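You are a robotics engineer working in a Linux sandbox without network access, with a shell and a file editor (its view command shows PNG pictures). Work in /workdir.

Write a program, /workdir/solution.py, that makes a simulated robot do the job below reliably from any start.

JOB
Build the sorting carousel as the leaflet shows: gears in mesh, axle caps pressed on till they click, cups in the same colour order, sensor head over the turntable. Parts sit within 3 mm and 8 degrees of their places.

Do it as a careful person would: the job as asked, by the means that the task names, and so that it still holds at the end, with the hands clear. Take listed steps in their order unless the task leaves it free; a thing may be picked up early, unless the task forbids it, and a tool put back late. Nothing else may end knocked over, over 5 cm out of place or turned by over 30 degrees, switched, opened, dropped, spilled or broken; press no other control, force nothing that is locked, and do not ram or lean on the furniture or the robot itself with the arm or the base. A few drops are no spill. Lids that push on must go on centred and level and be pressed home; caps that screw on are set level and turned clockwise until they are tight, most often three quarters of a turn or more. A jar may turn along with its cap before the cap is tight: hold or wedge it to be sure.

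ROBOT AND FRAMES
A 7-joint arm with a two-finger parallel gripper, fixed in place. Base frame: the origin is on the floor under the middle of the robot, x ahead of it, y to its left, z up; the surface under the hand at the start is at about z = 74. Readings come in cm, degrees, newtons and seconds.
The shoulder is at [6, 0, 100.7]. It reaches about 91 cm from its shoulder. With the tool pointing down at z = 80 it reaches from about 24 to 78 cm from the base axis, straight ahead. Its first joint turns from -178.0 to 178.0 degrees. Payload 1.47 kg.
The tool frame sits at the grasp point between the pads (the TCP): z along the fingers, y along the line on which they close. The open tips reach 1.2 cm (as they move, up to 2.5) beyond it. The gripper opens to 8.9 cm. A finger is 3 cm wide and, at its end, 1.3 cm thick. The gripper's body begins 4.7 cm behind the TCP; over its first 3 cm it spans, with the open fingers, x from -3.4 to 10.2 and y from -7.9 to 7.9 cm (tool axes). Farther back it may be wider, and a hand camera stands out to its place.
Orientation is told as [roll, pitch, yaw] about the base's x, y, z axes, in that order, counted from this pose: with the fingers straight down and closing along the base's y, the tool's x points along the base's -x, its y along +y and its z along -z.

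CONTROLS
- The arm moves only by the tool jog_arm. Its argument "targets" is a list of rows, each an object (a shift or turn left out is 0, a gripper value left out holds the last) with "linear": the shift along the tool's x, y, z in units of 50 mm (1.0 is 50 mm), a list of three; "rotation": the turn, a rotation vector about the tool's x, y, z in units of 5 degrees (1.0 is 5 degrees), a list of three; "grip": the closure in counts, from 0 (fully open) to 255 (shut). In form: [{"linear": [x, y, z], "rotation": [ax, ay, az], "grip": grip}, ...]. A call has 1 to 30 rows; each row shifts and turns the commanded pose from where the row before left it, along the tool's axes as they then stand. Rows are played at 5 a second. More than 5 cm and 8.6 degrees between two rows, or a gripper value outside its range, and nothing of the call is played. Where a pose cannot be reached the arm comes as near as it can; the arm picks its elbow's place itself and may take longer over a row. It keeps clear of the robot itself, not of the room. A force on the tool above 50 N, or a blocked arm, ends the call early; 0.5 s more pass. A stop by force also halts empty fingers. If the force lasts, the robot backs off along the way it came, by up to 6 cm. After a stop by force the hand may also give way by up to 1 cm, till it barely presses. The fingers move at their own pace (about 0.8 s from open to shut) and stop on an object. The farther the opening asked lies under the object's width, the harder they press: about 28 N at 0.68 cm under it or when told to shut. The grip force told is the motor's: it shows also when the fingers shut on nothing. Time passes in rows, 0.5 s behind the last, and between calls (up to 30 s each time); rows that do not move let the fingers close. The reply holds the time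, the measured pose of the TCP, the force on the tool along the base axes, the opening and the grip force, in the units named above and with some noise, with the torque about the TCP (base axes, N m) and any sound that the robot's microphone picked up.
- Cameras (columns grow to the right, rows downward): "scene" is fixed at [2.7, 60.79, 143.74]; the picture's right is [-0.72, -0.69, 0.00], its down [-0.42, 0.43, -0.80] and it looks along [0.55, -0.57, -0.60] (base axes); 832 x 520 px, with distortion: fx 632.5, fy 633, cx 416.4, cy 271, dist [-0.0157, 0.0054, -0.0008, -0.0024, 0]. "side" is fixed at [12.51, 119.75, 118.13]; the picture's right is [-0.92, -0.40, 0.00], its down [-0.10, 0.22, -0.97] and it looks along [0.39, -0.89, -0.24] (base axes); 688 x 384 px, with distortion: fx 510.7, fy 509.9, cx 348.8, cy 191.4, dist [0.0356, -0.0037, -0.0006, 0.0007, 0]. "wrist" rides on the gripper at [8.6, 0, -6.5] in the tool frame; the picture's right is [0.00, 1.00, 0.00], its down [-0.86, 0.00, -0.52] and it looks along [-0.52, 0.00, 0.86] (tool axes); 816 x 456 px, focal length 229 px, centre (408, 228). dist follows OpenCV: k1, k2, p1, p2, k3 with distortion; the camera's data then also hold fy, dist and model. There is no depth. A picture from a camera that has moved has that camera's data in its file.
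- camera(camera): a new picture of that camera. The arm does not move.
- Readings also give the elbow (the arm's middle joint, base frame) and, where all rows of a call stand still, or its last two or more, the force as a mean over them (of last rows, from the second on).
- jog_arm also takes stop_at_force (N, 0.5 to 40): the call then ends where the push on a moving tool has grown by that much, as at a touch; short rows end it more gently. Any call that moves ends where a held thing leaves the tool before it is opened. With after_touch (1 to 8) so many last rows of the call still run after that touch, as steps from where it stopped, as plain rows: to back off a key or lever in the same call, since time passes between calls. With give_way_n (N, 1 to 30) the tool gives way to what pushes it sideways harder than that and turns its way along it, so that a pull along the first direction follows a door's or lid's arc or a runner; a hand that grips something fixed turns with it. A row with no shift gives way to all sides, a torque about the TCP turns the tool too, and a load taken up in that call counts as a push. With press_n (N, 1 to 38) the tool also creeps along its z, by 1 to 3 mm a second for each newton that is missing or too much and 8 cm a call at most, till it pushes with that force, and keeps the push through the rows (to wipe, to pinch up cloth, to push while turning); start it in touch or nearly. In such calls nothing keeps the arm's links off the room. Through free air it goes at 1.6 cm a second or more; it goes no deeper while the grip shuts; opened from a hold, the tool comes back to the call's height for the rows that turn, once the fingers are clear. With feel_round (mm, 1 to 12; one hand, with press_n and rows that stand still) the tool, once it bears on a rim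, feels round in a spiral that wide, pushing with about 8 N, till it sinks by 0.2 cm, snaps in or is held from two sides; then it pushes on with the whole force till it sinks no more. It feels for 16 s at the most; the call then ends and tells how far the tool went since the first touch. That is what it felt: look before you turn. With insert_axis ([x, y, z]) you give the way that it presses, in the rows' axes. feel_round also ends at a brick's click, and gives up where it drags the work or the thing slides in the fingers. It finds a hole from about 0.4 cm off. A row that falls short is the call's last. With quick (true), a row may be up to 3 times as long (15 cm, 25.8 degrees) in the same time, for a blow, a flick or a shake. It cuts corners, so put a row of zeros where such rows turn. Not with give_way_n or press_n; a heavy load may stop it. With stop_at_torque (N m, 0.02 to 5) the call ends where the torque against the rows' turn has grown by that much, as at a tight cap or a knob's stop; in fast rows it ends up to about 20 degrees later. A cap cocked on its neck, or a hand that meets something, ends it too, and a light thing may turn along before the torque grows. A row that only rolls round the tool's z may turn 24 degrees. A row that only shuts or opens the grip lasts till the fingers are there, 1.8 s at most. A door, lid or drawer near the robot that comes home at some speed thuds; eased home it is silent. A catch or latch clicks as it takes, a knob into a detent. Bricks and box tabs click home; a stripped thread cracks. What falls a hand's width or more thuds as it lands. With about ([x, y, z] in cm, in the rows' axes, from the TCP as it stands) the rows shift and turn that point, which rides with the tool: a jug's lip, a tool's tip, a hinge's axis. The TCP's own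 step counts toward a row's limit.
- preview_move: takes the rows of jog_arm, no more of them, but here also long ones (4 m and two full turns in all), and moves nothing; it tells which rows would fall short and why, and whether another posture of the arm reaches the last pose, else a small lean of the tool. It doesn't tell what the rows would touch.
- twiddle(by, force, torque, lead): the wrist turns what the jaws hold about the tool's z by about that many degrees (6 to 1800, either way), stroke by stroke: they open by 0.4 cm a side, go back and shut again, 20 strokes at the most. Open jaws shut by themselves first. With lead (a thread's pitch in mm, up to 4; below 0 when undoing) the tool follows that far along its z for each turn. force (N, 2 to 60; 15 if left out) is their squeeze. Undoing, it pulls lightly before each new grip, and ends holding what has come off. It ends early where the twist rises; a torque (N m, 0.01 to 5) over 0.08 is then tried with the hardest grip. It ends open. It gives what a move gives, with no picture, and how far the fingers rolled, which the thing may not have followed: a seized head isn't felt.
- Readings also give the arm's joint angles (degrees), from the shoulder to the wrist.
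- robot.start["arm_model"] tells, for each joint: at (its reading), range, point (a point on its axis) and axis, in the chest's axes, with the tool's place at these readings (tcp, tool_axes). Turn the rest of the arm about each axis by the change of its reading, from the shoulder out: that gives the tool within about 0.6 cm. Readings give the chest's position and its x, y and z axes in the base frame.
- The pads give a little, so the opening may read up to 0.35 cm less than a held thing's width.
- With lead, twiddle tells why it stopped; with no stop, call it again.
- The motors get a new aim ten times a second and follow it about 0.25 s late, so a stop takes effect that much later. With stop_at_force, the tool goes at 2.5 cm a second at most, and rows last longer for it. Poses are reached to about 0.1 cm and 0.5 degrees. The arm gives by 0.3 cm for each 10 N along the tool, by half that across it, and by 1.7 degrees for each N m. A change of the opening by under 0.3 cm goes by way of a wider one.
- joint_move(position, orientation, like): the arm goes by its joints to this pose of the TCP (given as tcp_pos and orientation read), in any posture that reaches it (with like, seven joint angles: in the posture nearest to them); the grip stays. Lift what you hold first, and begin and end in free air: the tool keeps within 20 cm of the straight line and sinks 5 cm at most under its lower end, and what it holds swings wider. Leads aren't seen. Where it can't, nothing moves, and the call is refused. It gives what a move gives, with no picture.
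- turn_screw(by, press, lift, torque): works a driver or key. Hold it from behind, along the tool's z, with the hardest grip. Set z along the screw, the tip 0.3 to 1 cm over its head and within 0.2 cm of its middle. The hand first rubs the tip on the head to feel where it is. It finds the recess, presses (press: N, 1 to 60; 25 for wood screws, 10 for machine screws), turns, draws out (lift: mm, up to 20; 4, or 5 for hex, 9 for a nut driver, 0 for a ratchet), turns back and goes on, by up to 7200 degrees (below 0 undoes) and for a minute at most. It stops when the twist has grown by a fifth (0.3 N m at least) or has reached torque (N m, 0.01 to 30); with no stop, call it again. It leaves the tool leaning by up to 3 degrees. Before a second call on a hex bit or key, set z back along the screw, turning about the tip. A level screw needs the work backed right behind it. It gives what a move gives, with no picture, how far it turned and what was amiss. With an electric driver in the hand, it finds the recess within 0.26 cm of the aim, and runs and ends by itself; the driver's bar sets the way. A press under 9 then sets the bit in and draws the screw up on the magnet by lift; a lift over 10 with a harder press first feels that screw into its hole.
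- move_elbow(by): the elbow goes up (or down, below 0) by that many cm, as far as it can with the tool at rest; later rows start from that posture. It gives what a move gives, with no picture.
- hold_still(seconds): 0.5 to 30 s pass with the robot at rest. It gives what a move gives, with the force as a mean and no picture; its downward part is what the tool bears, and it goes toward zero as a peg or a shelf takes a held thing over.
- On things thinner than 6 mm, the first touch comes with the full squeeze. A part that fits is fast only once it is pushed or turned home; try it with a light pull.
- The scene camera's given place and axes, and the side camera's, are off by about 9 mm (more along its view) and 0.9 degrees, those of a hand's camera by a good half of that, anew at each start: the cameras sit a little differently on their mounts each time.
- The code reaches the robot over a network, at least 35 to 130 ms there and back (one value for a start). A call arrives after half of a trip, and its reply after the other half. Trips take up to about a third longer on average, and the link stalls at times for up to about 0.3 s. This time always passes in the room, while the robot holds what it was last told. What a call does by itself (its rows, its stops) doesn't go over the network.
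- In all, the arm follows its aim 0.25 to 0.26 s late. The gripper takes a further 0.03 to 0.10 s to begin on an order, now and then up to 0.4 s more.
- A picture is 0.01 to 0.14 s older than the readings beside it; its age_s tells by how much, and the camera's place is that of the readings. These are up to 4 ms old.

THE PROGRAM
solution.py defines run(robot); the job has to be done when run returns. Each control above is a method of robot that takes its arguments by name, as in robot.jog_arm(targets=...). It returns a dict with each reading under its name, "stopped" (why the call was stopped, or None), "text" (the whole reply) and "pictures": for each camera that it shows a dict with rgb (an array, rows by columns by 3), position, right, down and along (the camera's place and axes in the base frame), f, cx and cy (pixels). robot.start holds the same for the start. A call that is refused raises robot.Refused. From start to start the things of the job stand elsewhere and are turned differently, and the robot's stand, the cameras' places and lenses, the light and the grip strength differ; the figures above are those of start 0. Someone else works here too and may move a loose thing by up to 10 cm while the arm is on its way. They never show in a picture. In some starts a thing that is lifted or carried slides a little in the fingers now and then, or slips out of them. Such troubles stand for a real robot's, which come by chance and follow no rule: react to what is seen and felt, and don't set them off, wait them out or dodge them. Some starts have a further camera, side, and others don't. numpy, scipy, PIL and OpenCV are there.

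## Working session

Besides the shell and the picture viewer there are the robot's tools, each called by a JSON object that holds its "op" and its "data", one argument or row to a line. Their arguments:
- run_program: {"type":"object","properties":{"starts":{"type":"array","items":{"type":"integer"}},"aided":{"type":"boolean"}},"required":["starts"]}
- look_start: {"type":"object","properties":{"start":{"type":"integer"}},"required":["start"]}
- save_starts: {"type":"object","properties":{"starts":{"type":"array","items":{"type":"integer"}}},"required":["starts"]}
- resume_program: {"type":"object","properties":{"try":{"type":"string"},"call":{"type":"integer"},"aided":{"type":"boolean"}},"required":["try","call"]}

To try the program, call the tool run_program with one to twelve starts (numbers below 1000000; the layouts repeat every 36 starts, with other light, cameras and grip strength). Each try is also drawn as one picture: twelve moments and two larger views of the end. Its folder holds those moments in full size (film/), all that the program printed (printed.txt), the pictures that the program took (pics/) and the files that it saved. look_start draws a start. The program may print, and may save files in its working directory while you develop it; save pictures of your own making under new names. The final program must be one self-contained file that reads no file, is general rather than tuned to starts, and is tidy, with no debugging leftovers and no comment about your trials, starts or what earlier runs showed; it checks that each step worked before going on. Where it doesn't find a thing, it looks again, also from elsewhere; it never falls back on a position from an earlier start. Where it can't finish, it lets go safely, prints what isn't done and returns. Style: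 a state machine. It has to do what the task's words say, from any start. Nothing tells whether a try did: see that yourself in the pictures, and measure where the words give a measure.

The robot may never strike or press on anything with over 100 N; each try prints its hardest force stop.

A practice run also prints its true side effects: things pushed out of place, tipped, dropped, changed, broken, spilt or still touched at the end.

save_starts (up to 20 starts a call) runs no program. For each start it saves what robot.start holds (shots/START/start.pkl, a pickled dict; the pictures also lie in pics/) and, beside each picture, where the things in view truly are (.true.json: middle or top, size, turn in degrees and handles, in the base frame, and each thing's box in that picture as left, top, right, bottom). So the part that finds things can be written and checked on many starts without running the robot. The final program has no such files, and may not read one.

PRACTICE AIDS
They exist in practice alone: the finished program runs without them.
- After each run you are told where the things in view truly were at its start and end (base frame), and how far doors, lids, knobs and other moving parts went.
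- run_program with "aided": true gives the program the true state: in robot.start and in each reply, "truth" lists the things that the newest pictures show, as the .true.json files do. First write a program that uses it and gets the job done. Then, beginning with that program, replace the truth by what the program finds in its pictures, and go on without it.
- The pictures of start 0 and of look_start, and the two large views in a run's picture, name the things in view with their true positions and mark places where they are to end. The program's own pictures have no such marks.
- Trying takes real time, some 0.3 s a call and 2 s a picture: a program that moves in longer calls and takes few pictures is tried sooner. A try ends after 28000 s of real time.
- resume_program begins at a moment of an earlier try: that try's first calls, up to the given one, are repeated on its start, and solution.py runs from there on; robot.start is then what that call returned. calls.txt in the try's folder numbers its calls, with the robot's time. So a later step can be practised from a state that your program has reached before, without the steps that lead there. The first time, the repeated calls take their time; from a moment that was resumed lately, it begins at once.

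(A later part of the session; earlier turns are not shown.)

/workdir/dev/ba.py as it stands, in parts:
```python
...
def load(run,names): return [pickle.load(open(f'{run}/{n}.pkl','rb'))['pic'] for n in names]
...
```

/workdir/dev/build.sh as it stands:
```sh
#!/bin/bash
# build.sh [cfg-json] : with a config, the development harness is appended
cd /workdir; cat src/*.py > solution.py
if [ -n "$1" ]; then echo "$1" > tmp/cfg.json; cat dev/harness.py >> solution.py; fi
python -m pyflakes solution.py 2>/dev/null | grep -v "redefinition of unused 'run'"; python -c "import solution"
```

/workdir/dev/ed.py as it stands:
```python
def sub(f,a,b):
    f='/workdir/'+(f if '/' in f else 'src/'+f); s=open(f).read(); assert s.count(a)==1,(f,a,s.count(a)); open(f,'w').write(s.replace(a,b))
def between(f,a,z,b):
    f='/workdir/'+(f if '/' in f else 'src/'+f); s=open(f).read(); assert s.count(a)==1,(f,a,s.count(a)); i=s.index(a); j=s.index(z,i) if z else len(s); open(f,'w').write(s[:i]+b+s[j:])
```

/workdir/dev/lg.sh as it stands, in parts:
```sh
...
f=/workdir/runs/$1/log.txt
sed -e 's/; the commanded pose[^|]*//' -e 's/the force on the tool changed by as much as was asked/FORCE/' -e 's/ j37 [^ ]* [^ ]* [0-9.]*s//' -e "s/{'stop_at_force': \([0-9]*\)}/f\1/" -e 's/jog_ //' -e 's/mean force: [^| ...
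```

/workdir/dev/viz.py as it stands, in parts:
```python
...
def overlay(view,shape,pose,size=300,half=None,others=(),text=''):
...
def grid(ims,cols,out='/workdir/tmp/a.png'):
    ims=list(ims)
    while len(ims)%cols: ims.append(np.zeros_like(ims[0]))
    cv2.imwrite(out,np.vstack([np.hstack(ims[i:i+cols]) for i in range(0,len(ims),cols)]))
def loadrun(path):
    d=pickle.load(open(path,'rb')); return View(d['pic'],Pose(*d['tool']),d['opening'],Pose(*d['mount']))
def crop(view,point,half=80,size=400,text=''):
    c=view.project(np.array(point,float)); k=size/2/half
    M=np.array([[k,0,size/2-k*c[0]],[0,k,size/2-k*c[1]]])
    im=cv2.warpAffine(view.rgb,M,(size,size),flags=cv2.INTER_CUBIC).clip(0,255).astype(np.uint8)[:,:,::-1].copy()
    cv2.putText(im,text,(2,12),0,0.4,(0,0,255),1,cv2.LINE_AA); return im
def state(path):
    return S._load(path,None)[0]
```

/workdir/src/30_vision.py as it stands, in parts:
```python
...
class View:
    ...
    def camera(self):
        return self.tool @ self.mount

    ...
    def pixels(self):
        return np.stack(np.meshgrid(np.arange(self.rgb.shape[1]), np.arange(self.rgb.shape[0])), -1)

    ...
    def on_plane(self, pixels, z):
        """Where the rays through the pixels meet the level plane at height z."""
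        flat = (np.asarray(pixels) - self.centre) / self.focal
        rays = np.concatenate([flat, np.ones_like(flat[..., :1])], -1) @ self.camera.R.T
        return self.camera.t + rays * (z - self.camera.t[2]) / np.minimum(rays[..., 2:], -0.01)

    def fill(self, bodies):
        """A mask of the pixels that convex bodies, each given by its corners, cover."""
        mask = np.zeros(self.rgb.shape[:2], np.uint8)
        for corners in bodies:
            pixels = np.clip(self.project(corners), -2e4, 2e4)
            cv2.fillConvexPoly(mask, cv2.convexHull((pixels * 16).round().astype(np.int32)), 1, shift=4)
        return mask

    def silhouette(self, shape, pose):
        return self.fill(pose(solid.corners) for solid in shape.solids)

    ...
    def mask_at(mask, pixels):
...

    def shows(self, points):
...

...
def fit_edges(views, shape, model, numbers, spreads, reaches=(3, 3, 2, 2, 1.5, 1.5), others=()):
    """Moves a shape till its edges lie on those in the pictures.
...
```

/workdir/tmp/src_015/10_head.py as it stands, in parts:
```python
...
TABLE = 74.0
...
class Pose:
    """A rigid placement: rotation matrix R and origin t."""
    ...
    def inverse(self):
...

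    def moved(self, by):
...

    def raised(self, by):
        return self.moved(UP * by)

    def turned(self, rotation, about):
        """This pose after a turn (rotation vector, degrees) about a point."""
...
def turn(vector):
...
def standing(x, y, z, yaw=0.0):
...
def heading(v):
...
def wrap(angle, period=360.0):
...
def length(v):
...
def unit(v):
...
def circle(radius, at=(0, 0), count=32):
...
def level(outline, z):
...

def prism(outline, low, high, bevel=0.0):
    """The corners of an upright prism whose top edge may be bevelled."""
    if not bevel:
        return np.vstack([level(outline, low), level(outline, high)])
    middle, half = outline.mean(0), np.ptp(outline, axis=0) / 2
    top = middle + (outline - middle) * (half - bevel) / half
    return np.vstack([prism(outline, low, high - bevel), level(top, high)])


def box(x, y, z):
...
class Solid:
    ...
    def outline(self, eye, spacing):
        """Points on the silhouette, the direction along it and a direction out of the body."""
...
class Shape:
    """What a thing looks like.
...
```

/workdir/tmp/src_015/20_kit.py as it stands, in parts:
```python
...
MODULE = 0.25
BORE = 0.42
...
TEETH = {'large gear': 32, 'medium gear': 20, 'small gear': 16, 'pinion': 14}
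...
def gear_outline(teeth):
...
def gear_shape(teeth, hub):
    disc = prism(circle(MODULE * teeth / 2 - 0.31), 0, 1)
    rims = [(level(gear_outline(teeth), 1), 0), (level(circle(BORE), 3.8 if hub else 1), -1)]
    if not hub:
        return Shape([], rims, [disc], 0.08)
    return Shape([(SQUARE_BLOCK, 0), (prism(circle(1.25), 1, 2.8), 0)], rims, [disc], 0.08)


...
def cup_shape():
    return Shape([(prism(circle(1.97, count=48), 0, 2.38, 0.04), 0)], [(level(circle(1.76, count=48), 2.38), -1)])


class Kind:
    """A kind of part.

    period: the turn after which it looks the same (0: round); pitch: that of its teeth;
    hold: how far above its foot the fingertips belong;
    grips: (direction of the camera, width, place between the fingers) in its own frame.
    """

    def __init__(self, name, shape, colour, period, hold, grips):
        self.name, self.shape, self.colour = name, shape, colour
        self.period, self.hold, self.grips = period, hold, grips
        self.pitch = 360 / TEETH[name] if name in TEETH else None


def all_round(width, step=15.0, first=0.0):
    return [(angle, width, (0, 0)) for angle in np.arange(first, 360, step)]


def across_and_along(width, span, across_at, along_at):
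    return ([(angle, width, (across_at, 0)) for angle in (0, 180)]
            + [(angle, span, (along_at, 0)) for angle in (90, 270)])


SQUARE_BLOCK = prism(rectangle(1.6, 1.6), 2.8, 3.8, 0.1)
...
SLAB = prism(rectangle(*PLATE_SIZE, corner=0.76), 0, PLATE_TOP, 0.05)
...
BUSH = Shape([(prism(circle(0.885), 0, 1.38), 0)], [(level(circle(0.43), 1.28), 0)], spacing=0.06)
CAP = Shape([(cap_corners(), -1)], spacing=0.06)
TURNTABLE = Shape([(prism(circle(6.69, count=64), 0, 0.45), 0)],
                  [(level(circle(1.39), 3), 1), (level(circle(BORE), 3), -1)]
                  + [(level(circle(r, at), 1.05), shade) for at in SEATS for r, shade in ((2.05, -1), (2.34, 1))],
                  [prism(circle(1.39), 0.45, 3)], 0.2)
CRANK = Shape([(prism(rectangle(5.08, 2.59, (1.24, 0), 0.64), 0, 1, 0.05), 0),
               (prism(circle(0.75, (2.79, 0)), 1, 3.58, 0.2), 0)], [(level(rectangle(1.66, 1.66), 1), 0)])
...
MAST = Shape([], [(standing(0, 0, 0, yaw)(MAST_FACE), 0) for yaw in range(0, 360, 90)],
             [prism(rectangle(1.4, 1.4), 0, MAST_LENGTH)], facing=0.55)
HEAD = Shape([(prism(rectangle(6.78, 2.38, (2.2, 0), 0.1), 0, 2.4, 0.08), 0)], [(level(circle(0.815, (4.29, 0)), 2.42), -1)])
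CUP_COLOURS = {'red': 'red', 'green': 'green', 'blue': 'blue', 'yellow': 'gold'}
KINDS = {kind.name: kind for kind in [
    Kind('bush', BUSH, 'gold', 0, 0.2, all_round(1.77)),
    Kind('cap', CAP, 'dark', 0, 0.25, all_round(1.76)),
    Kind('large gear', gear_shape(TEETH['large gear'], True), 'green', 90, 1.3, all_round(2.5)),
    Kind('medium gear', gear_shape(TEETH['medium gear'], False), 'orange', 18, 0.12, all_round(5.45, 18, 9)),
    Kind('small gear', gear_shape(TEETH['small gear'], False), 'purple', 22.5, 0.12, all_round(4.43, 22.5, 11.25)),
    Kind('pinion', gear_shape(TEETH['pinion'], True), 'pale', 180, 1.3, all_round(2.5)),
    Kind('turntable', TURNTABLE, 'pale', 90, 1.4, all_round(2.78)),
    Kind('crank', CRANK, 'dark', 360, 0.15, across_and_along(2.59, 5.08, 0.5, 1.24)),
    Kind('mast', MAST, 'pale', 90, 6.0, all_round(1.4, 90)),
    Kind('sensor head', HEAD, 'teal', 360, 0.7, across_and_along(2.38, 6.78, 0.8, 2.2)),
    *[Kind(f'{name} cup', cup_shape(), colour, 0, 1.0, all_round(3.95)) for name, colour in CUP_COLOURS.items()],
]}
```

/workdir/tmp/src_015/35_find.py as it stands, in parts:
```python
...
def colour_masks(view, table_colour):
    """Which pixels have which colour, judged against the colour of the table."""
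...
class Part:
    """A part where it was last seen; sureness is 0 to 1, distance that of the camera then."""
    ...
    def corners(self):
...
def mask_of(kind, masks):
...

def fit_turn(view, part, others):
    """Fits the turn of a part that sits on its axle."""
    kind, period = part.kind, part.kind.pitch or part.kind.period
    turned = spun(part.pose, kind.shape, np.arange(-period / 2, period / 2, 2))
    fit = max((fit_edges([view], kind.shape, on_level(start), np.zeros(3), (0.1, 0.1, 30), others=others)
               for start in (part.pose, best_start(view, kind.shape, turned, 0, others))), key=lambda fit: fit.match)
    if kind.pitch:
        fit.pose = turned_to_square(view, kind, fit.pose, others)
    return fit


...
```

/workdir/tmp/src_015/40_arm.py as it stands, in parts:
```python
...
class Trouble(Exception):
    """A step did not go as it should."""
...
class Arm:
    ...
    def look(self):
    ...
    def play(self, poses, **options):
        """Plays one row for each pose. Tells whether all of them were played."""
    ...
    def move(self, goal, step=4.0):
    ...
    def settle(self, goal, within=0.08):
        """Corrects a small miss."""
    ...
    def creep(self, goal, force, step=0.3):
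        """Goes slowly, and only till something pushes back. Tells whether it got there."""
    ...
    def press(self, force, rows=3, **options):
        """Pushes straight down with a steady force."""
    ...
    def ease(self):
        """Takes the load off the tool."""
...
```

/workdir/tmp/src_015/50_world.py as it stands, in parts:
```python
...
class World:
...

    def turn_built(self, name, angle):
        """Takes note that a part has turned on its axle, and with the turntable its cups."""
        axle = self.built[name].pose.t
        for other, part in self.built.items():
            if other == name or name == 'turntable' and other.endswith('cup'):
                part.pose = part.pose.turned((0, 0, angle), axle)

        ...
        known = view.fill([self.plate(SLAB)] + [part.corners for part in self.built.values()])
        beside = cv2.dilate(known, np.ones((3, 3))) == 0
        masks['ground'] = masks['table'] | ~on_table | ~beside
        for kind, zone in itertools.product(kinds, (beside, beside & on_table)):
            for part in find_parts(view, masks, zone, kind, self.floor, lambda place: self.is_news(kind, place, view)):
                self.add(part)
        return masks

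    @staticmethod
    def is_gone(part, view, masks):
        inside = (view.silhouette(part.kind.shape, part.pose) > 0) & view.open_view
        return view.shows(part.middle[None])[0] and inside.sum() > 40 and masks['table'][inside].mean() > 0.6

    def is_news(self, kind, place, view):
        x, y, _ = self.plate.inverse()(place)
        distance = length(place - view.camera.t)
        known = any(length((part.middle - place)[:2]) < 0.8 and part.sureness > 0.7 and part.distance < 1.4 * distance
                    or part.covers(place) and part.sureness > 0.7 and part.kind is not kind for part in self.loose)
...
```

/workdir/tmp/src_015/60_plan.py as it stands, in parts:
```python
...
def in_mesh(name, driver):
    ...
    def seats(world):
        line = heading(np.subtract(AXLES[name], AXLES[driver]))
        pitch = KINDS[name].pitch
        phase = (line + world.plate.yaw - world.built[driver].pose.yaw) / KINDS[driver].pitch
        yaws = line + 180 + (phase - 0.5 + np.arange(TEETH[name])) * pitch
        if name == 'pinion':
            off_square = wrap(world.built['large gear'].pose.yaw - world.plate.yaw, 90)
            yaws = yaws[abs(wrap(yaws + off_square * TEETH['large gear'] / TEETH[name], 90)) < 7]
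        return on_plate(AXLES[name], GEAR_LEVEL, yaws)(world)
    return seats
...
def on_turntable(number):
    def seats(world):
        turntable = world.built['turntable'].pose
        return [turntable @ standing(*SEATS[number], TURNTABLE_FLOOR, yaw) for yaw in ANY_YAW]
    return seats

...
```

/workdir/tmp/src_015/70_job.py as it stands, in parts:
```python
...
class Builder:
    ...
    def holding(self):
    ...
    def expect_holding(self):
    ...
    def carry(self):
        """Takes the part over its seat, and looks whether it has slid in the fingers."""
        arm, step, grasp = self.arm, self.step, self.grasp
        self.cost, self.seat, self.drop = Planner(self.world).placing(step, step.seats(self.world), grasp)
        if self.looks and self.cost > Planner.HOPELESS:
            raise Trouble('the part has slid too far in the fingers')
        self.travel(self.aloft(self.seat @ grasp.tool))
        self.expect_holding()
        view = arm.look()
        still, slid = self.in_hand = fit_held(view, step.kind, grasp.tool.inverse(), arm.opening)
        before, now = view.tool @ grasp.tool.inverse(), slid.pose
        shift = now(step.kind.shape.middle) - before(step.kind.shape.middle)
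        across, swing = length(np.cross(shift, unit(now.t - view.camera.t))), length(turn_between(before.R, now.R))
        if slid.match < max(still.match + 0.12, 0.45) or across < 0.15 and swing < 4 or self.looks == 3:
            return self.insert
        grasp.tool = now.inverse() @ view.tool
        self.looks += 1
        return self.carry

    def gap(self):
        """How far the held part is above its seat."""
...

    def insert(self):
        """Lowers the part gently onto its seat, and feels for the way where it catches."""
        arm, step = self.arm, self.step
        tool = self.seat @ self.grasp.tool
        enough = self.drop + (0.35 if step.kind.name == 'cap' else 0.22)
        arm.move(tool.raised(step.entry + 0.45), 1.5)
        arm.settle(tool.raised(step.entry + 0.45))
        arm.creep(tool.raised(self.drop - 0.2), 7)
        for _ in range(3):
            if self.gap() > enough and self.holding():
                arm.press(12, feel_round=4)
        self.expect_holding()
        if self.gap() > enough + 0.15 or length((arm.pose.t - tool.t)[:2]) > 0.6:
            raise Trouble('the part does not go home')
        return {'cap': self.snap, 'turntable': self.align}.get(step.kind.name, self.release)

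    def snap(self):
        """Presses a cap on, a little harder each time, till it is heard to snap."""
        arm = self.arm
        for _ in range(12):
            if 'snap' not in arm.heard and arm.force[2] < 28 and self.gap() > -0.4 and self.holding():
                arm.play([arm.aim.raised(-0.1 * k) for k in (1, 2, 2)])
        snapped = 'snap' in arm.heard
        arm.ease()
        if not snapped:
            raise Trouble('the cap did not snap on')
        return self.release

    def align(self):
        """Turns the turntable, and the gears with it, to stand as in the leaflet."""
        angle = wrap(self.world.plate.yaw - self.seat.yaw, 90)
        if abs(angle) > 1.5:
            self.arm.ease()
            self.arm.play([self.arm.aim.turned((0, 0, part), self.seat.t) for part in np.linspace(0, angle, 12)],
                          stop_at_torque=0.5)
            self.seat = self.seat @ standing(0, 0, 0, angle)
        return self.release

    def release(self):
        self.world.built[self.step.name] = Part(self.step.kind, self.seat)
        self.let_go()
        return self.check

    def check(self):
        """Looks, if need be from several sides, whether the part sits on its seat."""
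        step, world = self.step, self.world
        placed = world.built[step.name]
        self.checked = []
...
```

```bash
cd /workdir && for r in 014_start3 014_start5 014_start6 015_start1 015_start6 015_start7; do echo == $r; grep -B2 -A1 feel_round runs/$r/log.txt | sed -e 's/; the commanded pose[^|]*//' -e 's/the force on the tool changed by as much as was asked/FORCE/' -e 's/ j37 [^ ]* [^ ]* [0-9.]*s//' -e 's/  */ /g' | cut -c1-330 | grep -v '^--' | head -24; done
```

```text
== 014_start3
 #218 jog_ 3 t 478.1 [60.98, -6.88, 87.59] err [-0.02 0.02 0.03] F [0.2, 0.7, -1.2] o 2.67 
 #219 jog_ 18 {'stop_at_force': 7} t 482.1 [61.03, -6.91, 83.93] err [ 0.03 -0.01 1.04] F [0.3, -0.2, 0.8] o 2.67 stopped in row 17: FORCE
 #220 jog_ 3 {'press_n': 12, 'feel_round': 4} t 490.7 [60.99, -6.91, 83.87] err [-0.04 -0. -0.04] F [0.4, 0.2, 0.2] o 2.67 mean force: [-1.32, 1.56, 7.05] | the tool went since the first touch: [-0.06, -0.03, -0.06] | stopped in row 3: it sank and bears again, or is held from two sides
 #221 jog_ 3 {'press_n': 12, 'feel_round': 4} t 496.5 [61.02, -6.83, 83.09] err [ 0.04 0.08 -0.77] F [-0.1, 0.7, 1.0] o 2.67 mean force: [-1.92, 0.75, 6.53] | the tool went since the first touch: [0.0, 0.07, -0.76] | stopped in row 3: it sank and bears again, or is held from two sides
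insert [turntable] ->221 cpu 0.0 gap -0.00
 #239 jog_ 3 t 531.4 [59.01, -19.68, 84.22] err [ 0.03 0.01 -0.05] F [0.3, 0.3, -0.2] o 5.0 
 #240 jog_ 11 {'stop_at_force': 7} t 533.9 [59.09, -19.69, 82.52] err [0.11 0. 1.01] F [-1.9, 0.4, 0.1] o 5.0 stopped in row 10: FORCE
 #241 jog_ 3 {'press_n': 12, 'feel_round': 4} t 536.9 [59.0, -19.66, 81.7] err [-0.12 0.04 -0.82] F [0.5, 0.5, -0.2] o 5.0 mean force: [-2.85, 1.04, 6.59] | the tool went since the first touch: [-0.12, 0.07, -0.83] | stopped in row 3: it sank and bears again, or is held from two sides
insert [crank] ->241 cpu 0.0 gap -0.00
== 014_start5
 #166 jog_ 7 t 375.5 [54.49, 28.98, 81.57] err [ 0.03 0.03 -0.02] F [0.8, 0.2, 0.5] o 1.71 
 #167 jog_ 7 {'stop_at_force': 7} t 377.3 [54.52, 29.0, 80.91] err [0.06 0.05 0.87] F [-0.3, -0.9, 0.6] o 1.71 stopped in row 6: FORCE
 #168 jog_ 3 {'press_n': 12, 'feel_round': 4} t 381.9 [54.42, 28.93, 80.22] err [-0.1 -0.08 -0.67] F [-1.4, 0.2, 0.4] o 1.71 mean force: [-3.36, -2.28, 6.9] | the tool went since the first touch: [-0.06, -0.04, -0.1] | heard: snap | stopped in row 3: it sank and bears again, or is held from two sides
insert [cap for the medium gear] ->168 cpu 0.0 gap -0.02
 #343 jog_ 2 t 711.7 [43.82, 42.5, 84.12] err [-0.03 0.01 -0.02] F [-0.2, -0.4, 0.3] o 1.43 
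 #344 jog_ 11 {'stop_at_force': 7} t 713.5 [43.86, 42.56, 83.43] err [0.01 0.07 1.94] F [-0.9, -0.7, -0.2] o 1.43 stopped in row 6: FORCE
 #345 jog_ 3 {'press_n': 12, 'feel_round': 4} t 716.9 [43.74, 42.59, 81.55] err [-0.13 0.02 -1.88] F [-0.9, -0.4, -0.2] o 1.43 mean force: [-1.38, -1.2, 5.16] | the tool went since the first touch: [-0.1, 0.03, -1.84] | stopped in row 3: it sank and bears again, or is held from two sides
insert [mast] ->345 cpu 0.0 gap -0.10
== 014_start6
 #200 jog_ 2 t 454.3 [59.39, 0.27, 84.66] err [-0.02 -0.03 -0.03] F [0.3, 0.5, 0.5] o 2.6 
 #201 jog_ 11 {'stop_at_force': 7} t 456.8 [59.46, 0.29, 82.99] err [ 0.05 -0.01 1.06] F [-0.1, -0.6, 0.6] o 2.6 stopped in row 9: FORCE
 #202 jog_ 3 {'press_n': 12, 'feel_round': 4} t 465.4 [59.11, 0.14, 83.02] err [-0.35 -0.16 0.05] F [0.4, 0.5, 1.9] o 2.6 mean force: [-1.51, 1.75, 7.33] | the tool went since the first touch: [-0.36, -0.16, 0.03] | stopped in row 3: it sank and bears again, or is held from two sides
 #203 jog_ 3 {'press_n': 12, 'feel_round': 4} t 468.4 [59.29, 0.3, 82.14] err [ 0.18 0.17 -0.83] F [-0.5, 0.7, 0.5] o 2.6 mean force: [0.01, 0.9, 5.7] | the tool went since the first touch: [0.05, 0.05, -0.78] | stopped in row 3: it sank and bears again, or is held from two sides
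insert [crank] ->203 cpu 0.0 gap 0.04
 #320 jog_ 2 t 692.4 [61.04, 23.9, 84.07] err [ 0.05 -0.01 0.03] F [0.0, 0.3, -0.2] o 1.4 
 #321 jog_ 11 {'stop_at_force': 7} t 693.9 [61.07, 23.95, 83.94] err [0.08 0.04 2.55] F [-0.2, 0.9, 0.8] o 1.4 stopped in row 4: FORCE
 #322 jog_ 3 {'press_n': 12, 'feel_round': 4} t 711.2 [61.22, 24.47, 83.8] err [ 0.15 0.55 -0.11] F [-6.5, 2.0, 10.0] o 1.4 mean force: [-1.44, 0.27, 7.33] | the tool went since the first touch: [0.14, 0.47, -0.12]
 #323 jog_ 3 {'press_n': 12, 'feel_round': 4} t 728.5 [60.25, 25.31, 83.04] err [-1.07 0.96 -0.52] F [-5.6, -0.7, 8.7] o 1.4 mean force: [-2.84, 0.71, 7.32] | the tool went since the first touch: [-0.98, 0.87, -0.77]
insert [mast] ->323 cpu 0.1 gap 1.65
 #329 jog_ 8 t 738.6 [61.05, 23.96, 83.86] err [ 0.04 -0.04 -0.03] F [0.4, 0.0, -0.2] o 1.4 
 #330 jog_ 11 {'stop_at_force': 7} t 740.1 [61.04, 24.06, 83.72] err [0.03 0.06 2.48] F [-1.0, 0.7, 1.8] o 1.4 stopped in row 4: FORCE
 #331 jog_ 3 {'press_n': 12, 'feel_round': 4} t 757.4 [61.21, 23.83, 83.67] err [ 0.15 -0.2 -0. ] F [-1.4, 3.9, 7.6] o 1.4 mean force: [-1.65, 0.66, 7.3] | the tool went since the first touch: [0.18, -0.25, -0.03]
 #332 jog_ 3 {'press_n': 12, 'feel_round': 4} t 774.2 [61.33, 23.88, 83.59] err [0.1 0.19 0.12] F [-2.3, 3.2, 7.5] o 1.4 mean force: [-1.53, 0.61, 7.52] | the tool went since the first touch: [0.11, 0.05, -0.09]
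insert [mast] ->332 cpu 0.0 gap 2.13
 #338 jog_ 2 t 783.7 [61.08, 24.03, 83.88] err [ 0.07 0.03 -0.01] F [-0.3, -0.4, -0.9] o 1.4 
 #339 jog_ 11 {'stop_at_force': 7} t 785.4 [61.06, 24.04, 83.56] err [0.05 0.04 2.32] F [0.6, 0.5, 0.6] o 1.4 stopped in row 5: FORCE
 #340 jog_ 3 {'press_n': 12, 'feel_round': 4} t 791.5 [60.94, 24.31, 81.63] err [-0.11 0.29 -1.91] F [0.3, -1.4, 1.3] o 1.4 mean force: [-0.29, 0.1, 6.0] | the tool went since the first touch: [-0.11, 0.24, -1.9] | stopped in row 3: it sank and bears again, or is held from two sides
insert [mast] ->340 cpu 0.0 gap 0.17
== 015_start1
 #38 jog_ 2 t 100.3 [65.79, -6.97, 86.65] err [0.08 0.1 0.02] F [0.4, 0.2, 0.1] o 1.77 
 #39 jog_ 28 {'stop_at_force': 7} t 102.1 [65.77, -7.06, 85.83] err [0.06 0.01 6.85] F [-0.8, 0.8, 0.4] o 1.73 stopped in row 6: FORCE
 #40 jog_ 3 {'press_n': 12, 'feel_round': 4} t 113.0 [65.67, -7.05, 78.49] err [-0.11 0.02 -7.33] F [0.9, -0.1, 0.2] o 1.73 mean force: [-1.0, -0.05, 3.94] | the tool went since the first touch: [-0.09, 0.03, -0.04] | stopped in row 3: it sank and bears again, or is held from two sides
insert [bush for the large gear] ->40 cpu 0.1 gap 0.62
 #90 jog_ 2 t 214.0 [65.27, -19.62, 84.53] err [ 0.02 0.02 -0.08] F [-0.3, -0.2, -0.5] o 1.75 
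 #91 jog_ 24 {'stop_at_force': 7} t 215.8 [65.25, -19.71, 83.83] err [ 0. -0.07 5.86] F [-0.4, -0.6, 0.6] o 1.75 stopped in row 6: FORCE
 #92 jog_ 3 {'press_n': 12, 'feel_round': 4} t 226.1 [65.21, -19.65, 77.66] err [-0.05 0.05 -6.15] F [-1.6, -0.4, -0.1] o 1.75 mean force: [-1.94, -0.7, 4.44] | the tool went since the first touch: [-0.06, 0.05, -0.1] | stopped in row 3: it sank and bears again, or is held from two sides
insert [bush for the pinion] ->92 cpu 0.0 gap -0.11
 #141 jog_ 2 t 334.4 [67.0, -16.01, 81.76] err [ 0.03 0.02 -0.04] F [0.1, -0.1, 0.4] o 4.44 
 #142 jog_ 10 {'stop_at_force': 7} t 336.2 [67.04, -16.06, 81.12] err [ 0.07 -0.03 1.57] F [-1.7, 1.2, 1.7] o 4.44 stopped in row 6: FORCE
 #143 jog_ 3 {'press_n': 12, 'feel_round': 4} t 339.3 [66.94, -15.98, 79.35] err [-0.13 0.11 -1.72] F [0.0, 0.6, 0.8] o 4.44 mean force: [-2.22, 1.39, 5.34] | the tool went since the first touch: [-0.13, 0.07, -1.78] | stopped in row 3: it sank and bears again, or is held from two sides
insert [small gear] ->143 cpu 0.0 gap 0.00
 #165 jog_ 3 t 390.6 [65.18, -19.88, 85.8] err [ 0.03 -0. -0.07] F [0.0, 0.3, -0.7] o 2.41 
 #166 jog_ 21 {'stop_at_force': 7} t 393.3 [65.18, -19.83, 83.69] err [0.03 0.05 3.46] F [2.7, 1.7, 0.0] o 2.41 stopped in row 11: FORCE
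 #167 jog_ 3 {'press_n': 12, 'feel_round': 4} t 399.7 [65.25, -19.72, 80.29] err [ 0.11 0.14 -3.4 ] F [0.3, 0.4, 1.0] o 2.41 mean force: [0.75, 1.1, 5.76] | the tool went since the first touch: [0.07, 0.1, -3.4] | stopped in row 3: it sank and bears again, or is held from two sides
insert [pinion] ->167 cpu 0.0 gap -0.15
 #245 jog_ 2 t 563.6 [64.09, -19.27, 84.45] err [0.07 0. 0.02] F [-0.6, 0.4, -0.7] o 5.0 
 #246 jog_ 11 {'stop_at_force': 7} t 566.2 [64.06, -19.31, 82.62] err [ 0.04 -0.04 0.95] F [-1.1, 0.3, 0.3] o 5.0 stopped in row 10: FORCE
 #247 jog_ 3 {'press_n': 12, 'feel_round': 4} t 568.5 [64.02, -19.26, 81.85] err [-0.06 0.06 -0.76] F [-0.6, 0.8, 0.6] o 5.0 mean force: [-2.44, 0.38, 5.45] | the tool went since the first touch: [-0.01, 0.06, -0.75] | stopped in row 3: it sank and bears again, or is held from two sides
insert [crank] ->247 cpu 0.0 gap -0.02
 #306 jog_ 2 t 676.1 [69.02, -3.68, 84.29] err [-0.01 0.05 0.03] F [1.0, 0.8, -0.1] o 3.91 
 #307 jog_ 6 {'stop_at_force': 7} t 678.3 [69.09, -3.78, 83.45] err [ 0.06 -0.05 0.44] F [-1.7, -2.2, 2.0] o 3.91 stopped in row 6: FORCE
 #308 jog_ 3 {'press_n': 12, 'feel_round': 4} t 690.9 [69.0, -3.83, 83.14] err [-0.12 -0.08 -0.25] F [-0.4, 0.2, 0.9] o 3.88 mean force: [-1.11, -0.83, 8.08] | the tool went since the first touch: [-0.12, 0.0, -0.34] | stopped in row 3: it sank and bears again, or is held from two sides
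insert [red cup] ->308 cpu 0.1 gap -0.07
== 015_start6
== 015_start7
 #46 jog_ 3 t 125.2 [63.95, -8.0, 81.53] err [-0.02 -0.02 0.02] F [0.1, 0.0, -1.0] o 1.78 
 #47 jog_ 14 {'stop_at_force': 7} t 127.0 [64.01, -8.01, 80.74] err [ 0.04 -0.03 2.88] F [0.6, 0.0, 0.1] o 1.78 stopped in row 6: FORCE
 #48 jog_ 3 {'press_n': 12, 'feel_round': 4} t 137.1 [63.92, -8.05, 77.57] err [-0.08 -0.04 -3.17] F [-1.4, 0.0, -0.4] o 1.78 mean force: [-0.68, -0.44, 6.14] | the tool went since the first touch: [-0.08, -0.06, -0.09] | stopped in row 3: it sank and bears again, or is held from two sides
insert [bush for the medium gear] ->48 cpu 0.0 gap -0.09
 #191 jog_ 2 t 436.0 [65.99, -2.0, 87.98] err [ 0.04 -0.03 -0.04] F [-0.1, 0.4, -1.6] o 2.64 
 #192 jog_ 18 {'stop_at_force': 7} t 439.9 [65.95, -1.9, 84.33] err [-0. 0.07 0.98] F [-1.0, -0.9, -0.1] o 2.64 stopped in row 17: FORCE
 #193 jog_ 3 {'press_n': 12, 'feel_round': 4} t 443.1 [65.95, -1.88, 83.58] err [-0.02 0.01 -0.75] F [0.3, 0.2, 0.6] o 2.64 mean force: [-2.08, -0.61, 6.11] | the tool went since the first touch: [-0.01, 0.01, -0.74] | stopped in row 3: it sank and bears again, or is held from two sides
insert [turntable] ->193 cpu 0.0 gap 0.03
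 #347 jog_ 3 t 731.9 [66.11, 9.15, 84.15] err [0.03 0.01 0.01] F [0.0, 0.7, -0.6] o 1.38 
 #348 jog_ 11 {'stop_at_force': 7} t 733.7 [66.05, 9.15, 83.48] err [-0.03 0.01 1.99] F [-0.4, -0.2, -0.1] o 1.38 stopped in row 6: FORCE
 #349 jog_ 3 {'press_n': 12, 'feel_round': 4} t 751.9 [65.7, 9.02, 81.64] err [-0.36 -0.14 -1.84] F [11.1, -1.7, 4.7] o 1.38 mean force: [-0.35, 0.48, 6.6] | the tool went since the first touch: [-0.34, -0.16, -0.07]
insert [mast] ->349 cpu 0.0 gap -0.03
```

```bash
cd /workdir && cp -r src tmp/src_016 && python - <<'E'
import sys; sys.path.insert(0,'dev')
from ed import *
# cups in the plate's directions
sub('60_plan.py','''        turntable = world.built['turntable'].pose
        return [turntable @''','''        turntable = world.built['turntable'].pose
        turntable = standing(*turntable.t, world.plate.yaw - world.off_square('turntable'))
        return [turntable @''')
sub('60_plan.py','''            off_square = wrap(world.built['large gear'].pose.yaw - world.plate.yaw, 90)
            yaws = yaws[abs(wrap(yaws + off_square * TEETH['large gear'] / TEETH[name], 90)) < 7]
''','''            yaws = yaws[abs(wrap(yaws - world.off_square('large gear') * TEETH['large gear'] / TEETH[name], 90)) < 7]
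''')
sub('50_world.py','''    def turn_built(self''','''    def off_square(self, name):
        """The least turn that would set a part square to the plate."""
        return wrap(self.plate.yaw - self.built[name].pose.yaw, 90)

    def turn_built(self''')
between('70_job.py','    def insert(self):','    def snap(self):','''    def insert(self):
        """Lowers the part gently onto its seat, and feels for the way where it catches."""
        arm, step = self.arm, self.step
        tool = self.seat @ self.grasp.tool
        home = self.drop + (0.35 if step.kind.name == 'cap' else 0.2)
        arm.move(tool.raised(step.entry + 0.45), 1.5)
        arm.settle(tool.raised(step.entry + 0.45))
        for force in (7, 11):
            if self.gap() > home and self.holding():
                arm.creep(arm.aim.raised(self.drop - 0.2 - self.gap()), force)
        for _ in range(3):
            if self.gap() > home + 0.2 and self.holding():
                arm.press(12, feel_round=4)
        self.expect_holding()
        if self.gap() > home + 0.2 or length((arm.pose.t - tool.t)[:2]) > 0.6 and 'turntable' not in step.mates:
            raise Trouble('the part does not go home')
        if step.kind.name == 'cap':
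            return self.snap
        return self.align if 'turntable' in (step.name, *step.mates) else self.release

''')
E
python - <<'E'
import sys; sys.path.insert(0,'/workdir/dev')
from viz import *
import glob
fs=sorted(glob.glob('/workdir/runs/015_start18/v*.pkl')); print([f[-7:-4] for f in fs][-30:])
d=pickle.load(open('/workdir/runs/015_start18/v137.pkl','rb'))
for t in d['truth']: 
    if 'pinion' in str(t): print(t)
E
```

```text
['197', '199', '201', '203', '205', '207', '211', '213', '215', '217', '219', '221', '223', '225', '229', '231', '233', '235', '237', '239', '241', '243', '247', '249', '251', '253', '255', '257', '259', '261']
{'name': 'pinion', 'centre': [80.0, -41.0, 75.5], 'size': [4.0, 3.9, 3.8], 'yaw': 87.0, 'tilt': 111, 'foot_top_z': [72.9, 78.0]}
```

```bash
cd /workdir && python - <<'E'
import sys; sys.path.insert(0,'dev')
from ed import *
between('70_job.py','    def align(self):','    def release(self):','''    def align(self):
        """Turns the turntable, by its hub or by the cup just set in, to stand as in the leaflet."""
        arm, world = self.arm, self.world
        axle = world.built['large gear'].pose.t

        def off_square(pose):
            return wrap(world.plate.yaw - (pose.yaw if self.step.name == 'turntable' else heading(pose.t - axle) - 45), 90)

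        angle = off_square(arm.pose @ self.grasp.tool.inverse())
        if abs(angle) > 2.5:
            arm.ease()
            arm.play([arm.aim.turned((0, 0, part), axle) for part in np.linspace(0, angle, 12)], stop_at_torque=0.5)
        angle = off_square(self.seat) - off_square(arm.pose @ self.grasp.tool.inverse())
        self.seat = self.seat.turned((0, 0, angle), axle)
        if 'turntable' in world.built:
            world.turn_built('turntable', angle)
        return self.release

''')
sub('70_job.py','''        self.expect_holding()
        view = arm.look()
        still''','''        self.expect_holding()
        if step.kind.name == 'mast':
            return self.insert
        view = arm.look()
        still''')
sub('70_job.py','''"""Takes the part over its seat, and looks whether it has slid in the fingers."""''','''"""Takes the part over its seat, and looks whether it has slid in the fingers.

        The mast, seen nearly end on, is left to be felt into its socket.
        """''')

# ---- the kit: undersides, ways to lie, girths
sub('20_kit.py','''    return Shape([(SQUARE_BLOCK, 0), (prism(circle(1.25), 1, 2.8), 0)], rims, [disc], 0.08)''',
'''    rims += [(underside(gear_outline(teeth)), 0), (underside(circle(BORE)), -1)]
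    return Shape([(SQUARE_BLOCK, 0), (prism(circle(1.25), 1, 2.8), 0)], rims, [disc], 0.08)''')
sub('10_head.py','''def prism(outline''','''def underside(outline):
    return level(outline[::-1], 0)


def prism(outline''')
sub('20_kit.py','''    return Shape([(prism(circle(1.97, count=48), 0, 2.38, 0.04), 0)], [(level(circle(1.76, count=48), 2.38), -1)])''',
'''    wall = circle(1.97, count=48)
    return Shape([(prism(wall, 0, 2.38, 0.04), 0)], [(level(circle(1.76, count=48), 2.38), -1), (underside(wall), 0)])''')
between('20_kit.py','class Kind:','def all_round','''class Kind:
    """A kind of part.

    period: the turn after which it looks the same (0: round); pitch: that of its teeth;
    hold: how far above its foot the fingertips belong;
    grips: (direction of the camera, width, place between the fingers) in its own frame;
    waist: the height of its widest section, where it is taken when it has fallen over;
    rests: the tilts at which it lies ready on the table.
    """

    def __init__(self, name, shape, colour, period, hold, grips, waist, rests=(0,)):
        self.name, self.shape, self.colour, self.period = name, shape, colour, period
        self.hold, self.grips, self.waist, self.rests = hold, grips, waist, rests
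        self.pitch = 360 / TEETH[name] if name in TEETH else None
        self.girths = all_round(MODULE * TEETH[name] + 0.4, self.pitch, self.pitch / 2) if self.pitch else grips

    def askew(self, R):
        """The angle by which this attitude is off the way the part lies ready."""
        tilt = np.degrees(np.arccos(np.clip(R[2, 2], -1, 1)))
        return min(abs(tilt - rest) for rest in self.rests)


''')
between('20_kit.py','KINDS = {','','''KINDS = {kind.name: kind for kind in [
    Kind('bush', BUSH, 'gold', 0, 0.2, all_round(1.77), 0.69, (0, 180)),
    Kind('cap', CAP, 'dark', 0, 0.25, all_round(1.76), 0.7),
    Kind('large gear', gear_shape(TEETH['large gear'], True), 'green', 90, 1.3, all_round(2.5), 0.5),
    Kind('medium gear', gear_shape(TEETH['medium gear'], False), 'orange', 18, 0.12, all_round(5.45, 18, 9), 0.5, (0, 180)),
    Kind('small gear', gear_shape(TEETH['small gear'], False), 'purple', 22.5, 0.12, all_round(4.43, 22.5, 11.25), 0.5, (0, 180)),
    Kind('pinion', gear_shape(TEETH['pinion'], True), 'pale', 180, 1.3, all_round(2.5), 0.5),
    Kind('turntable', TURNTABLE, 'pale', 90, 1.4, all_round(2.78), None),
    Kind('crank', CRANK, 'dark', 360, 0.15, across_and_along(2.59, 5.08, 0.5, 1.24), 0.5),
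    Kind('mast', MAST, 'pale', 90, 6.0, all_round(1.4, 90), 5.1, (90,)),
    Kind('sensor head', HEAD, 'teal', 360, 0.7, across_and_along(2.38, 6.78, 0.8, 2.2), 1.2),
    *[Kind(f'{name} cup', cup_shape(), colour, 0, 1.0, all_round(3.95), 1.19) for name, colour in CUP_COLOURS.items()],
]}
''')
E
python - <<'E'
import sys; sys.path.insert(0,'/workdir/dev')
from viz import *
import glob
fs=sorted(glob.glob('/workdir/runs/015_start18/v*.pkl'))
ims=[]
for f in fs:
    n=int(f[-7:-4])
    if 133<n<172:
        v=loadrun(f)
        if v.shows(np.array([[80,-41,75.5]]))[0]: ims.append(crop(v,(80,-41,75.5),70,300,f'{n} {v.camera.t.round()}'))
grid(ims[:8],4)
E
```

```text
(no output)
```

View /workdir/tmp/a.png

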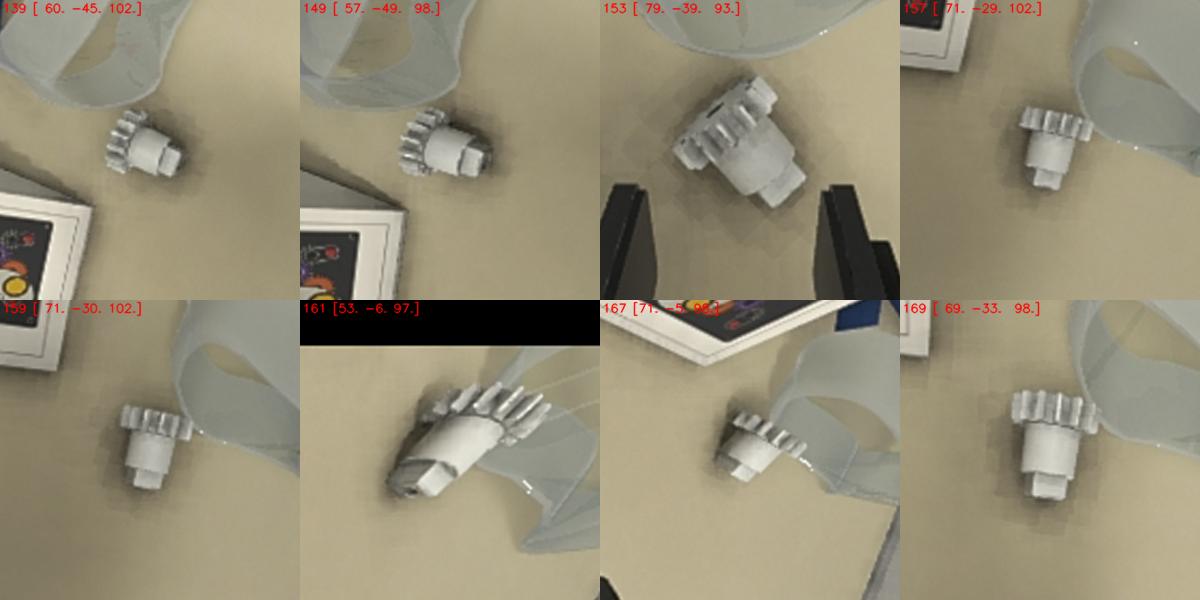

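```bash
cd /workdir && python - <<'E'
import sys; sys.path.insert(0,'dev')
from ed import *
sub('35_find.py','''def fit_turn(view''','''def attitudes(kind, tilt):
    """Rotations that cover the ways in which a part can lie at this tilt."""
    spins = np.arange(3) * kind.pitch / 3 if kind.pitch else np.arange(0, kind.period or 1, 15)
    count = max(1, round(24 * np.sin(np.radians(tilt))))
    return [turn((0, 0, 360 * k / count)) @ turn((0, tilt, 0)) @ turn((0, 0, spin)) for k in range(count) for spin in spins]


def patch_at(view, mask, place, radius):
    """The largest patch of a mask within a ball round a place."""
    near = mask & (view.fill([place + radius * unit(box(*[(-1, -0.4, 0.4, 1)] * 3))]) > 0)
    _, labels = cv2.connectedComponents(cv2.morphologyEx(near.view(np.uint8), cv2.MORPH_CLOSE, np.ones((5, 5))))
    return labels == 1 + np.bincount(labels.ravel(), minlength=2)[1:].argmax()


def crossing(views, patches):
    """The point that lies nearest to the rays through the middles of the patches."""
    rays = [unit(view.on_plane(view.pixels[patch].mean(0), TABLE) - view.camera.t) for view, patch in zip(views, patches)]
    across = [np.eye(3) - np.outer(ray, ray) for ray in rays]
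    return np.linalg.solve(sum(across), sum(plane @ view.camera.t for plane, view in zip(across, views)))


def fit_fallen(views, masks, kind, place, others):
    """The part that best explains the patches of its colour near a place, lying any way up; or None."""
    shape = kind.shape
    radius = length(shape.corners - shape.middle).max()
    for margin in (4, 1):
        patches = [patch_at(view, mask, place, radius + margin) for view, mask in zip(views, masks)]
        if min(patch.sum() for patch in patches) < 25:
            return None
        place = crossing(views, patches)

    def overlap(pose):
        covered = [view.silhouette(shape, pose).view(bool) & view.open_view for view in views]
        return np.mean([np.count_nonzero(a & b) / np.count_nonzero(a | b) for a, b in zip(covered, patches)])

    def centred(R):
        pose = Pose(R, place - R @ shape.middle)
        covered = [view.silhouette(shape, pose).view(bool) & view.open_view for view in views]
        return pose.moved(place - crossing(views, covered))

    def refined(start):
        def model(n):
            return (start @ standing(0, 0, 0, n[6])).turned(n[3:6], start(shape.middle)).moved(n[:3]), None

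        fit = fit_edges(views, shape, model, np.zeros(7), (0.5, 0.5, 0.5, 10, 10, 10, 10), (5, 4, 3, 3, 2, 2, 1.5, 1.5), others)
        return Part(kind, fit.pose, fit.match * min(1, overlap(fit.pose) / 0.75), length(place - views[0].camera.t))

    found = []
    for tilt in range(0, 91 if 180 in kind.rests or 90 in kind.rests else 181, 15):
        poses = sorted((Pose(R, place - R @ shape.middle) for R in attitudes(kind, tilt)), key=overlap)
        found += [refined(centred(pose.R)) for pose in poses[-3:]]
    return max(found, key=lambda part: part.sureness)


def fit_turn(view''')
E
dev/build.sh '{}' && python - <<'E'
import sys,time; sys.path.insert(0,'/workdir/dev')
from viz import *
b=state('/workdir/runs/015_start18/s135.pkl')
vs=[loadrun(f'/workdir/runs/015_start18/v{n}.pkl') for n in (139,153,169)]
k=KINDS['pinion']
t=time.time()
p=fit_fallen(vs,[mask_of(k,colour_masks(v,b.world.table_colour)) for v in vs],k,np.array([79,-40,75.]),[])
print(time.time()-t,p.sureness,p.middle,k.askew(p.pose.R),p.corners[:,2].min())
grid([overlay(v,k.shape,p.pose) for v in vs],3)
E
```

```text
5.794781923294067 0.13755194335536902 [ 80.326 -41.893  78.078] 73.75261209695311 75.69536860619681
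```

View /workdir/tmp/a.png

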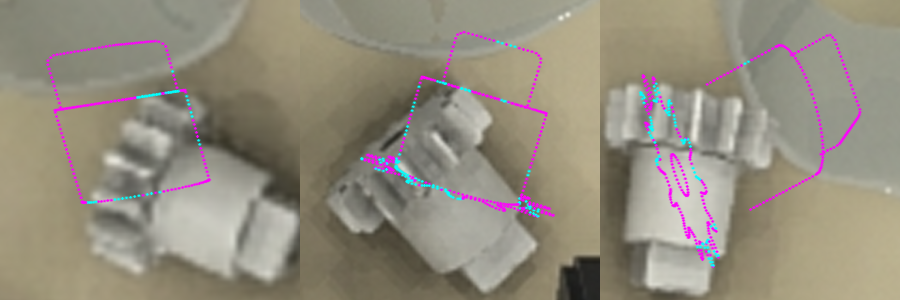

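```bash
cd /workdir && python - <<'E'
import sys; sys.path.insert(0,'dev')
from ed import *
sub('50_world.py','''    @staticmethod
    def is_gone''','''    def unexplained(self, view, kind):
        """The pixels of a kind's colour that nothing known accounts for, and the zone in which that can be told."""
        cells = self.plate.inverse()(view.on_plane(view.pixels, self.floor))[..., 1::-1] - (self.YS[0], self.XS[0])
        alike = [part.corners for part in (*self.loose, *self.built.values()) if part.kind.colour == kind.colour]
        known = cv2.dilate(view.fill(alike + [self.plate(SLAB)] * (kind.colour == 'dark')), np.ones((5, 5)))
        zone = view.mask_at(self.bare.reshape(len(self.XS), -1), cells) & (known == 0) & view.open_view
        return mask_of(kind, colour_masks(view, self.table_colour)) & zone, zone

    @staticmethod
    def is_gone''')
between('35_find.py','def fit_fallen','def fit_turn','''def fit_fallen(views, masks, zones, kind, place, others):
    """The part that best explains the patches of its colour near a place, lying any way up; or None."""
    shape = kind.shape
    radius = length(shape.corners - shape.middle).max()
    for margin in (4, 2, 1, 0.7):
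        patches = [patch_at(view, mask, place, radius + margin) for view, mask in zip(views, masks)]
        if min(patch.sum() for patch in patches) < 25:
            return None
        place = crossing(views, patches)

    def covered(pose):
        return [view.silhouette(shape, pose).view(bool) & zone for view, zone in zip(views, zones)]

    def overlap(pose):
        return np.mean([np.count_nonzero(a & b) / np.count_nonzero(a | b) for a, b in zip(covered(pose), patches)])

    def refined(start):
        def model(n):
            return (start @ standing(0, 0, 0, n[6])).turned(n[3:6], start(shape.middle)).moved(n[:3]), None

        if all(patch.any() for patch in covered(start)):
            start = start.moved(place - crossing(views, covered(start)))
        fit = fit_edges(views, shape, model, np.zeros(7), (0.5, 0.5, 0.5, 10, 10, 10, 10), (5, 4, 3, 3, 2, 2, 1.5, 1.5), others)
        part = Part(kind, fit.pose, fit.match * min(1, overlap(fit.pose) / 0.75), length(place - views[0].camera.t))
        part.info = (fit.match, fit.count, overlap(fit.pose))
        return part

    found = []
    for tilt in range(0, 91 if len(kind.rests) > 1 or kind.rests[0] else 181, 15):
        poses = sorted((Pose(R, place - R @ shape.middle) for R in attitudes(kind, tilt)), key=overlap)
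        found += [refined(pose) for pose in poses[-3:]]
    fit_fallen.found, fit_fallen.patches = found, patches
    return max(found, key=lambda part: part.sureness)


''')
E
dev/build.sh '{}' && python - <<'E'
import sys,time; sys.path.insert(0,'/workdir/dev')
from viz import *
b=state('/workdir/runs/015_start18/s135.pkl')
vs=[loadrun(f'/workdir/runs/015_start18/v{n}.pkl') for n in (139,153,169)]
k=KINDS['pinion']
t=time.time()
p=fit_fallen(vs,*zip(*[b.world.unexplained(v,k) for v in vs]),k,np.array([79,-40,75.]),[])
print(time.time()-t,p.sureness,p.middle,k.askew(p.pose.R),p.corners[:,2].min(),p.info)
ims=[overlay(v,k.shape,p.pose) for v in vs]
for v,m in zip(vs,fit_fallen.patches): v.rgb[m]=v.rgb[m]*.5+(120,0,0)
grid(ims+[overlay(v,k.shape,p.pose) for v in vs],3)
E
```

```text
7.253775358200073 0.12477010730021953 [ 80.313 -41.738  78.575] 107.5017689758736 77.01322719510594 (0.2313195548489666, 1258, np.float64(0.4045381314012273))
```

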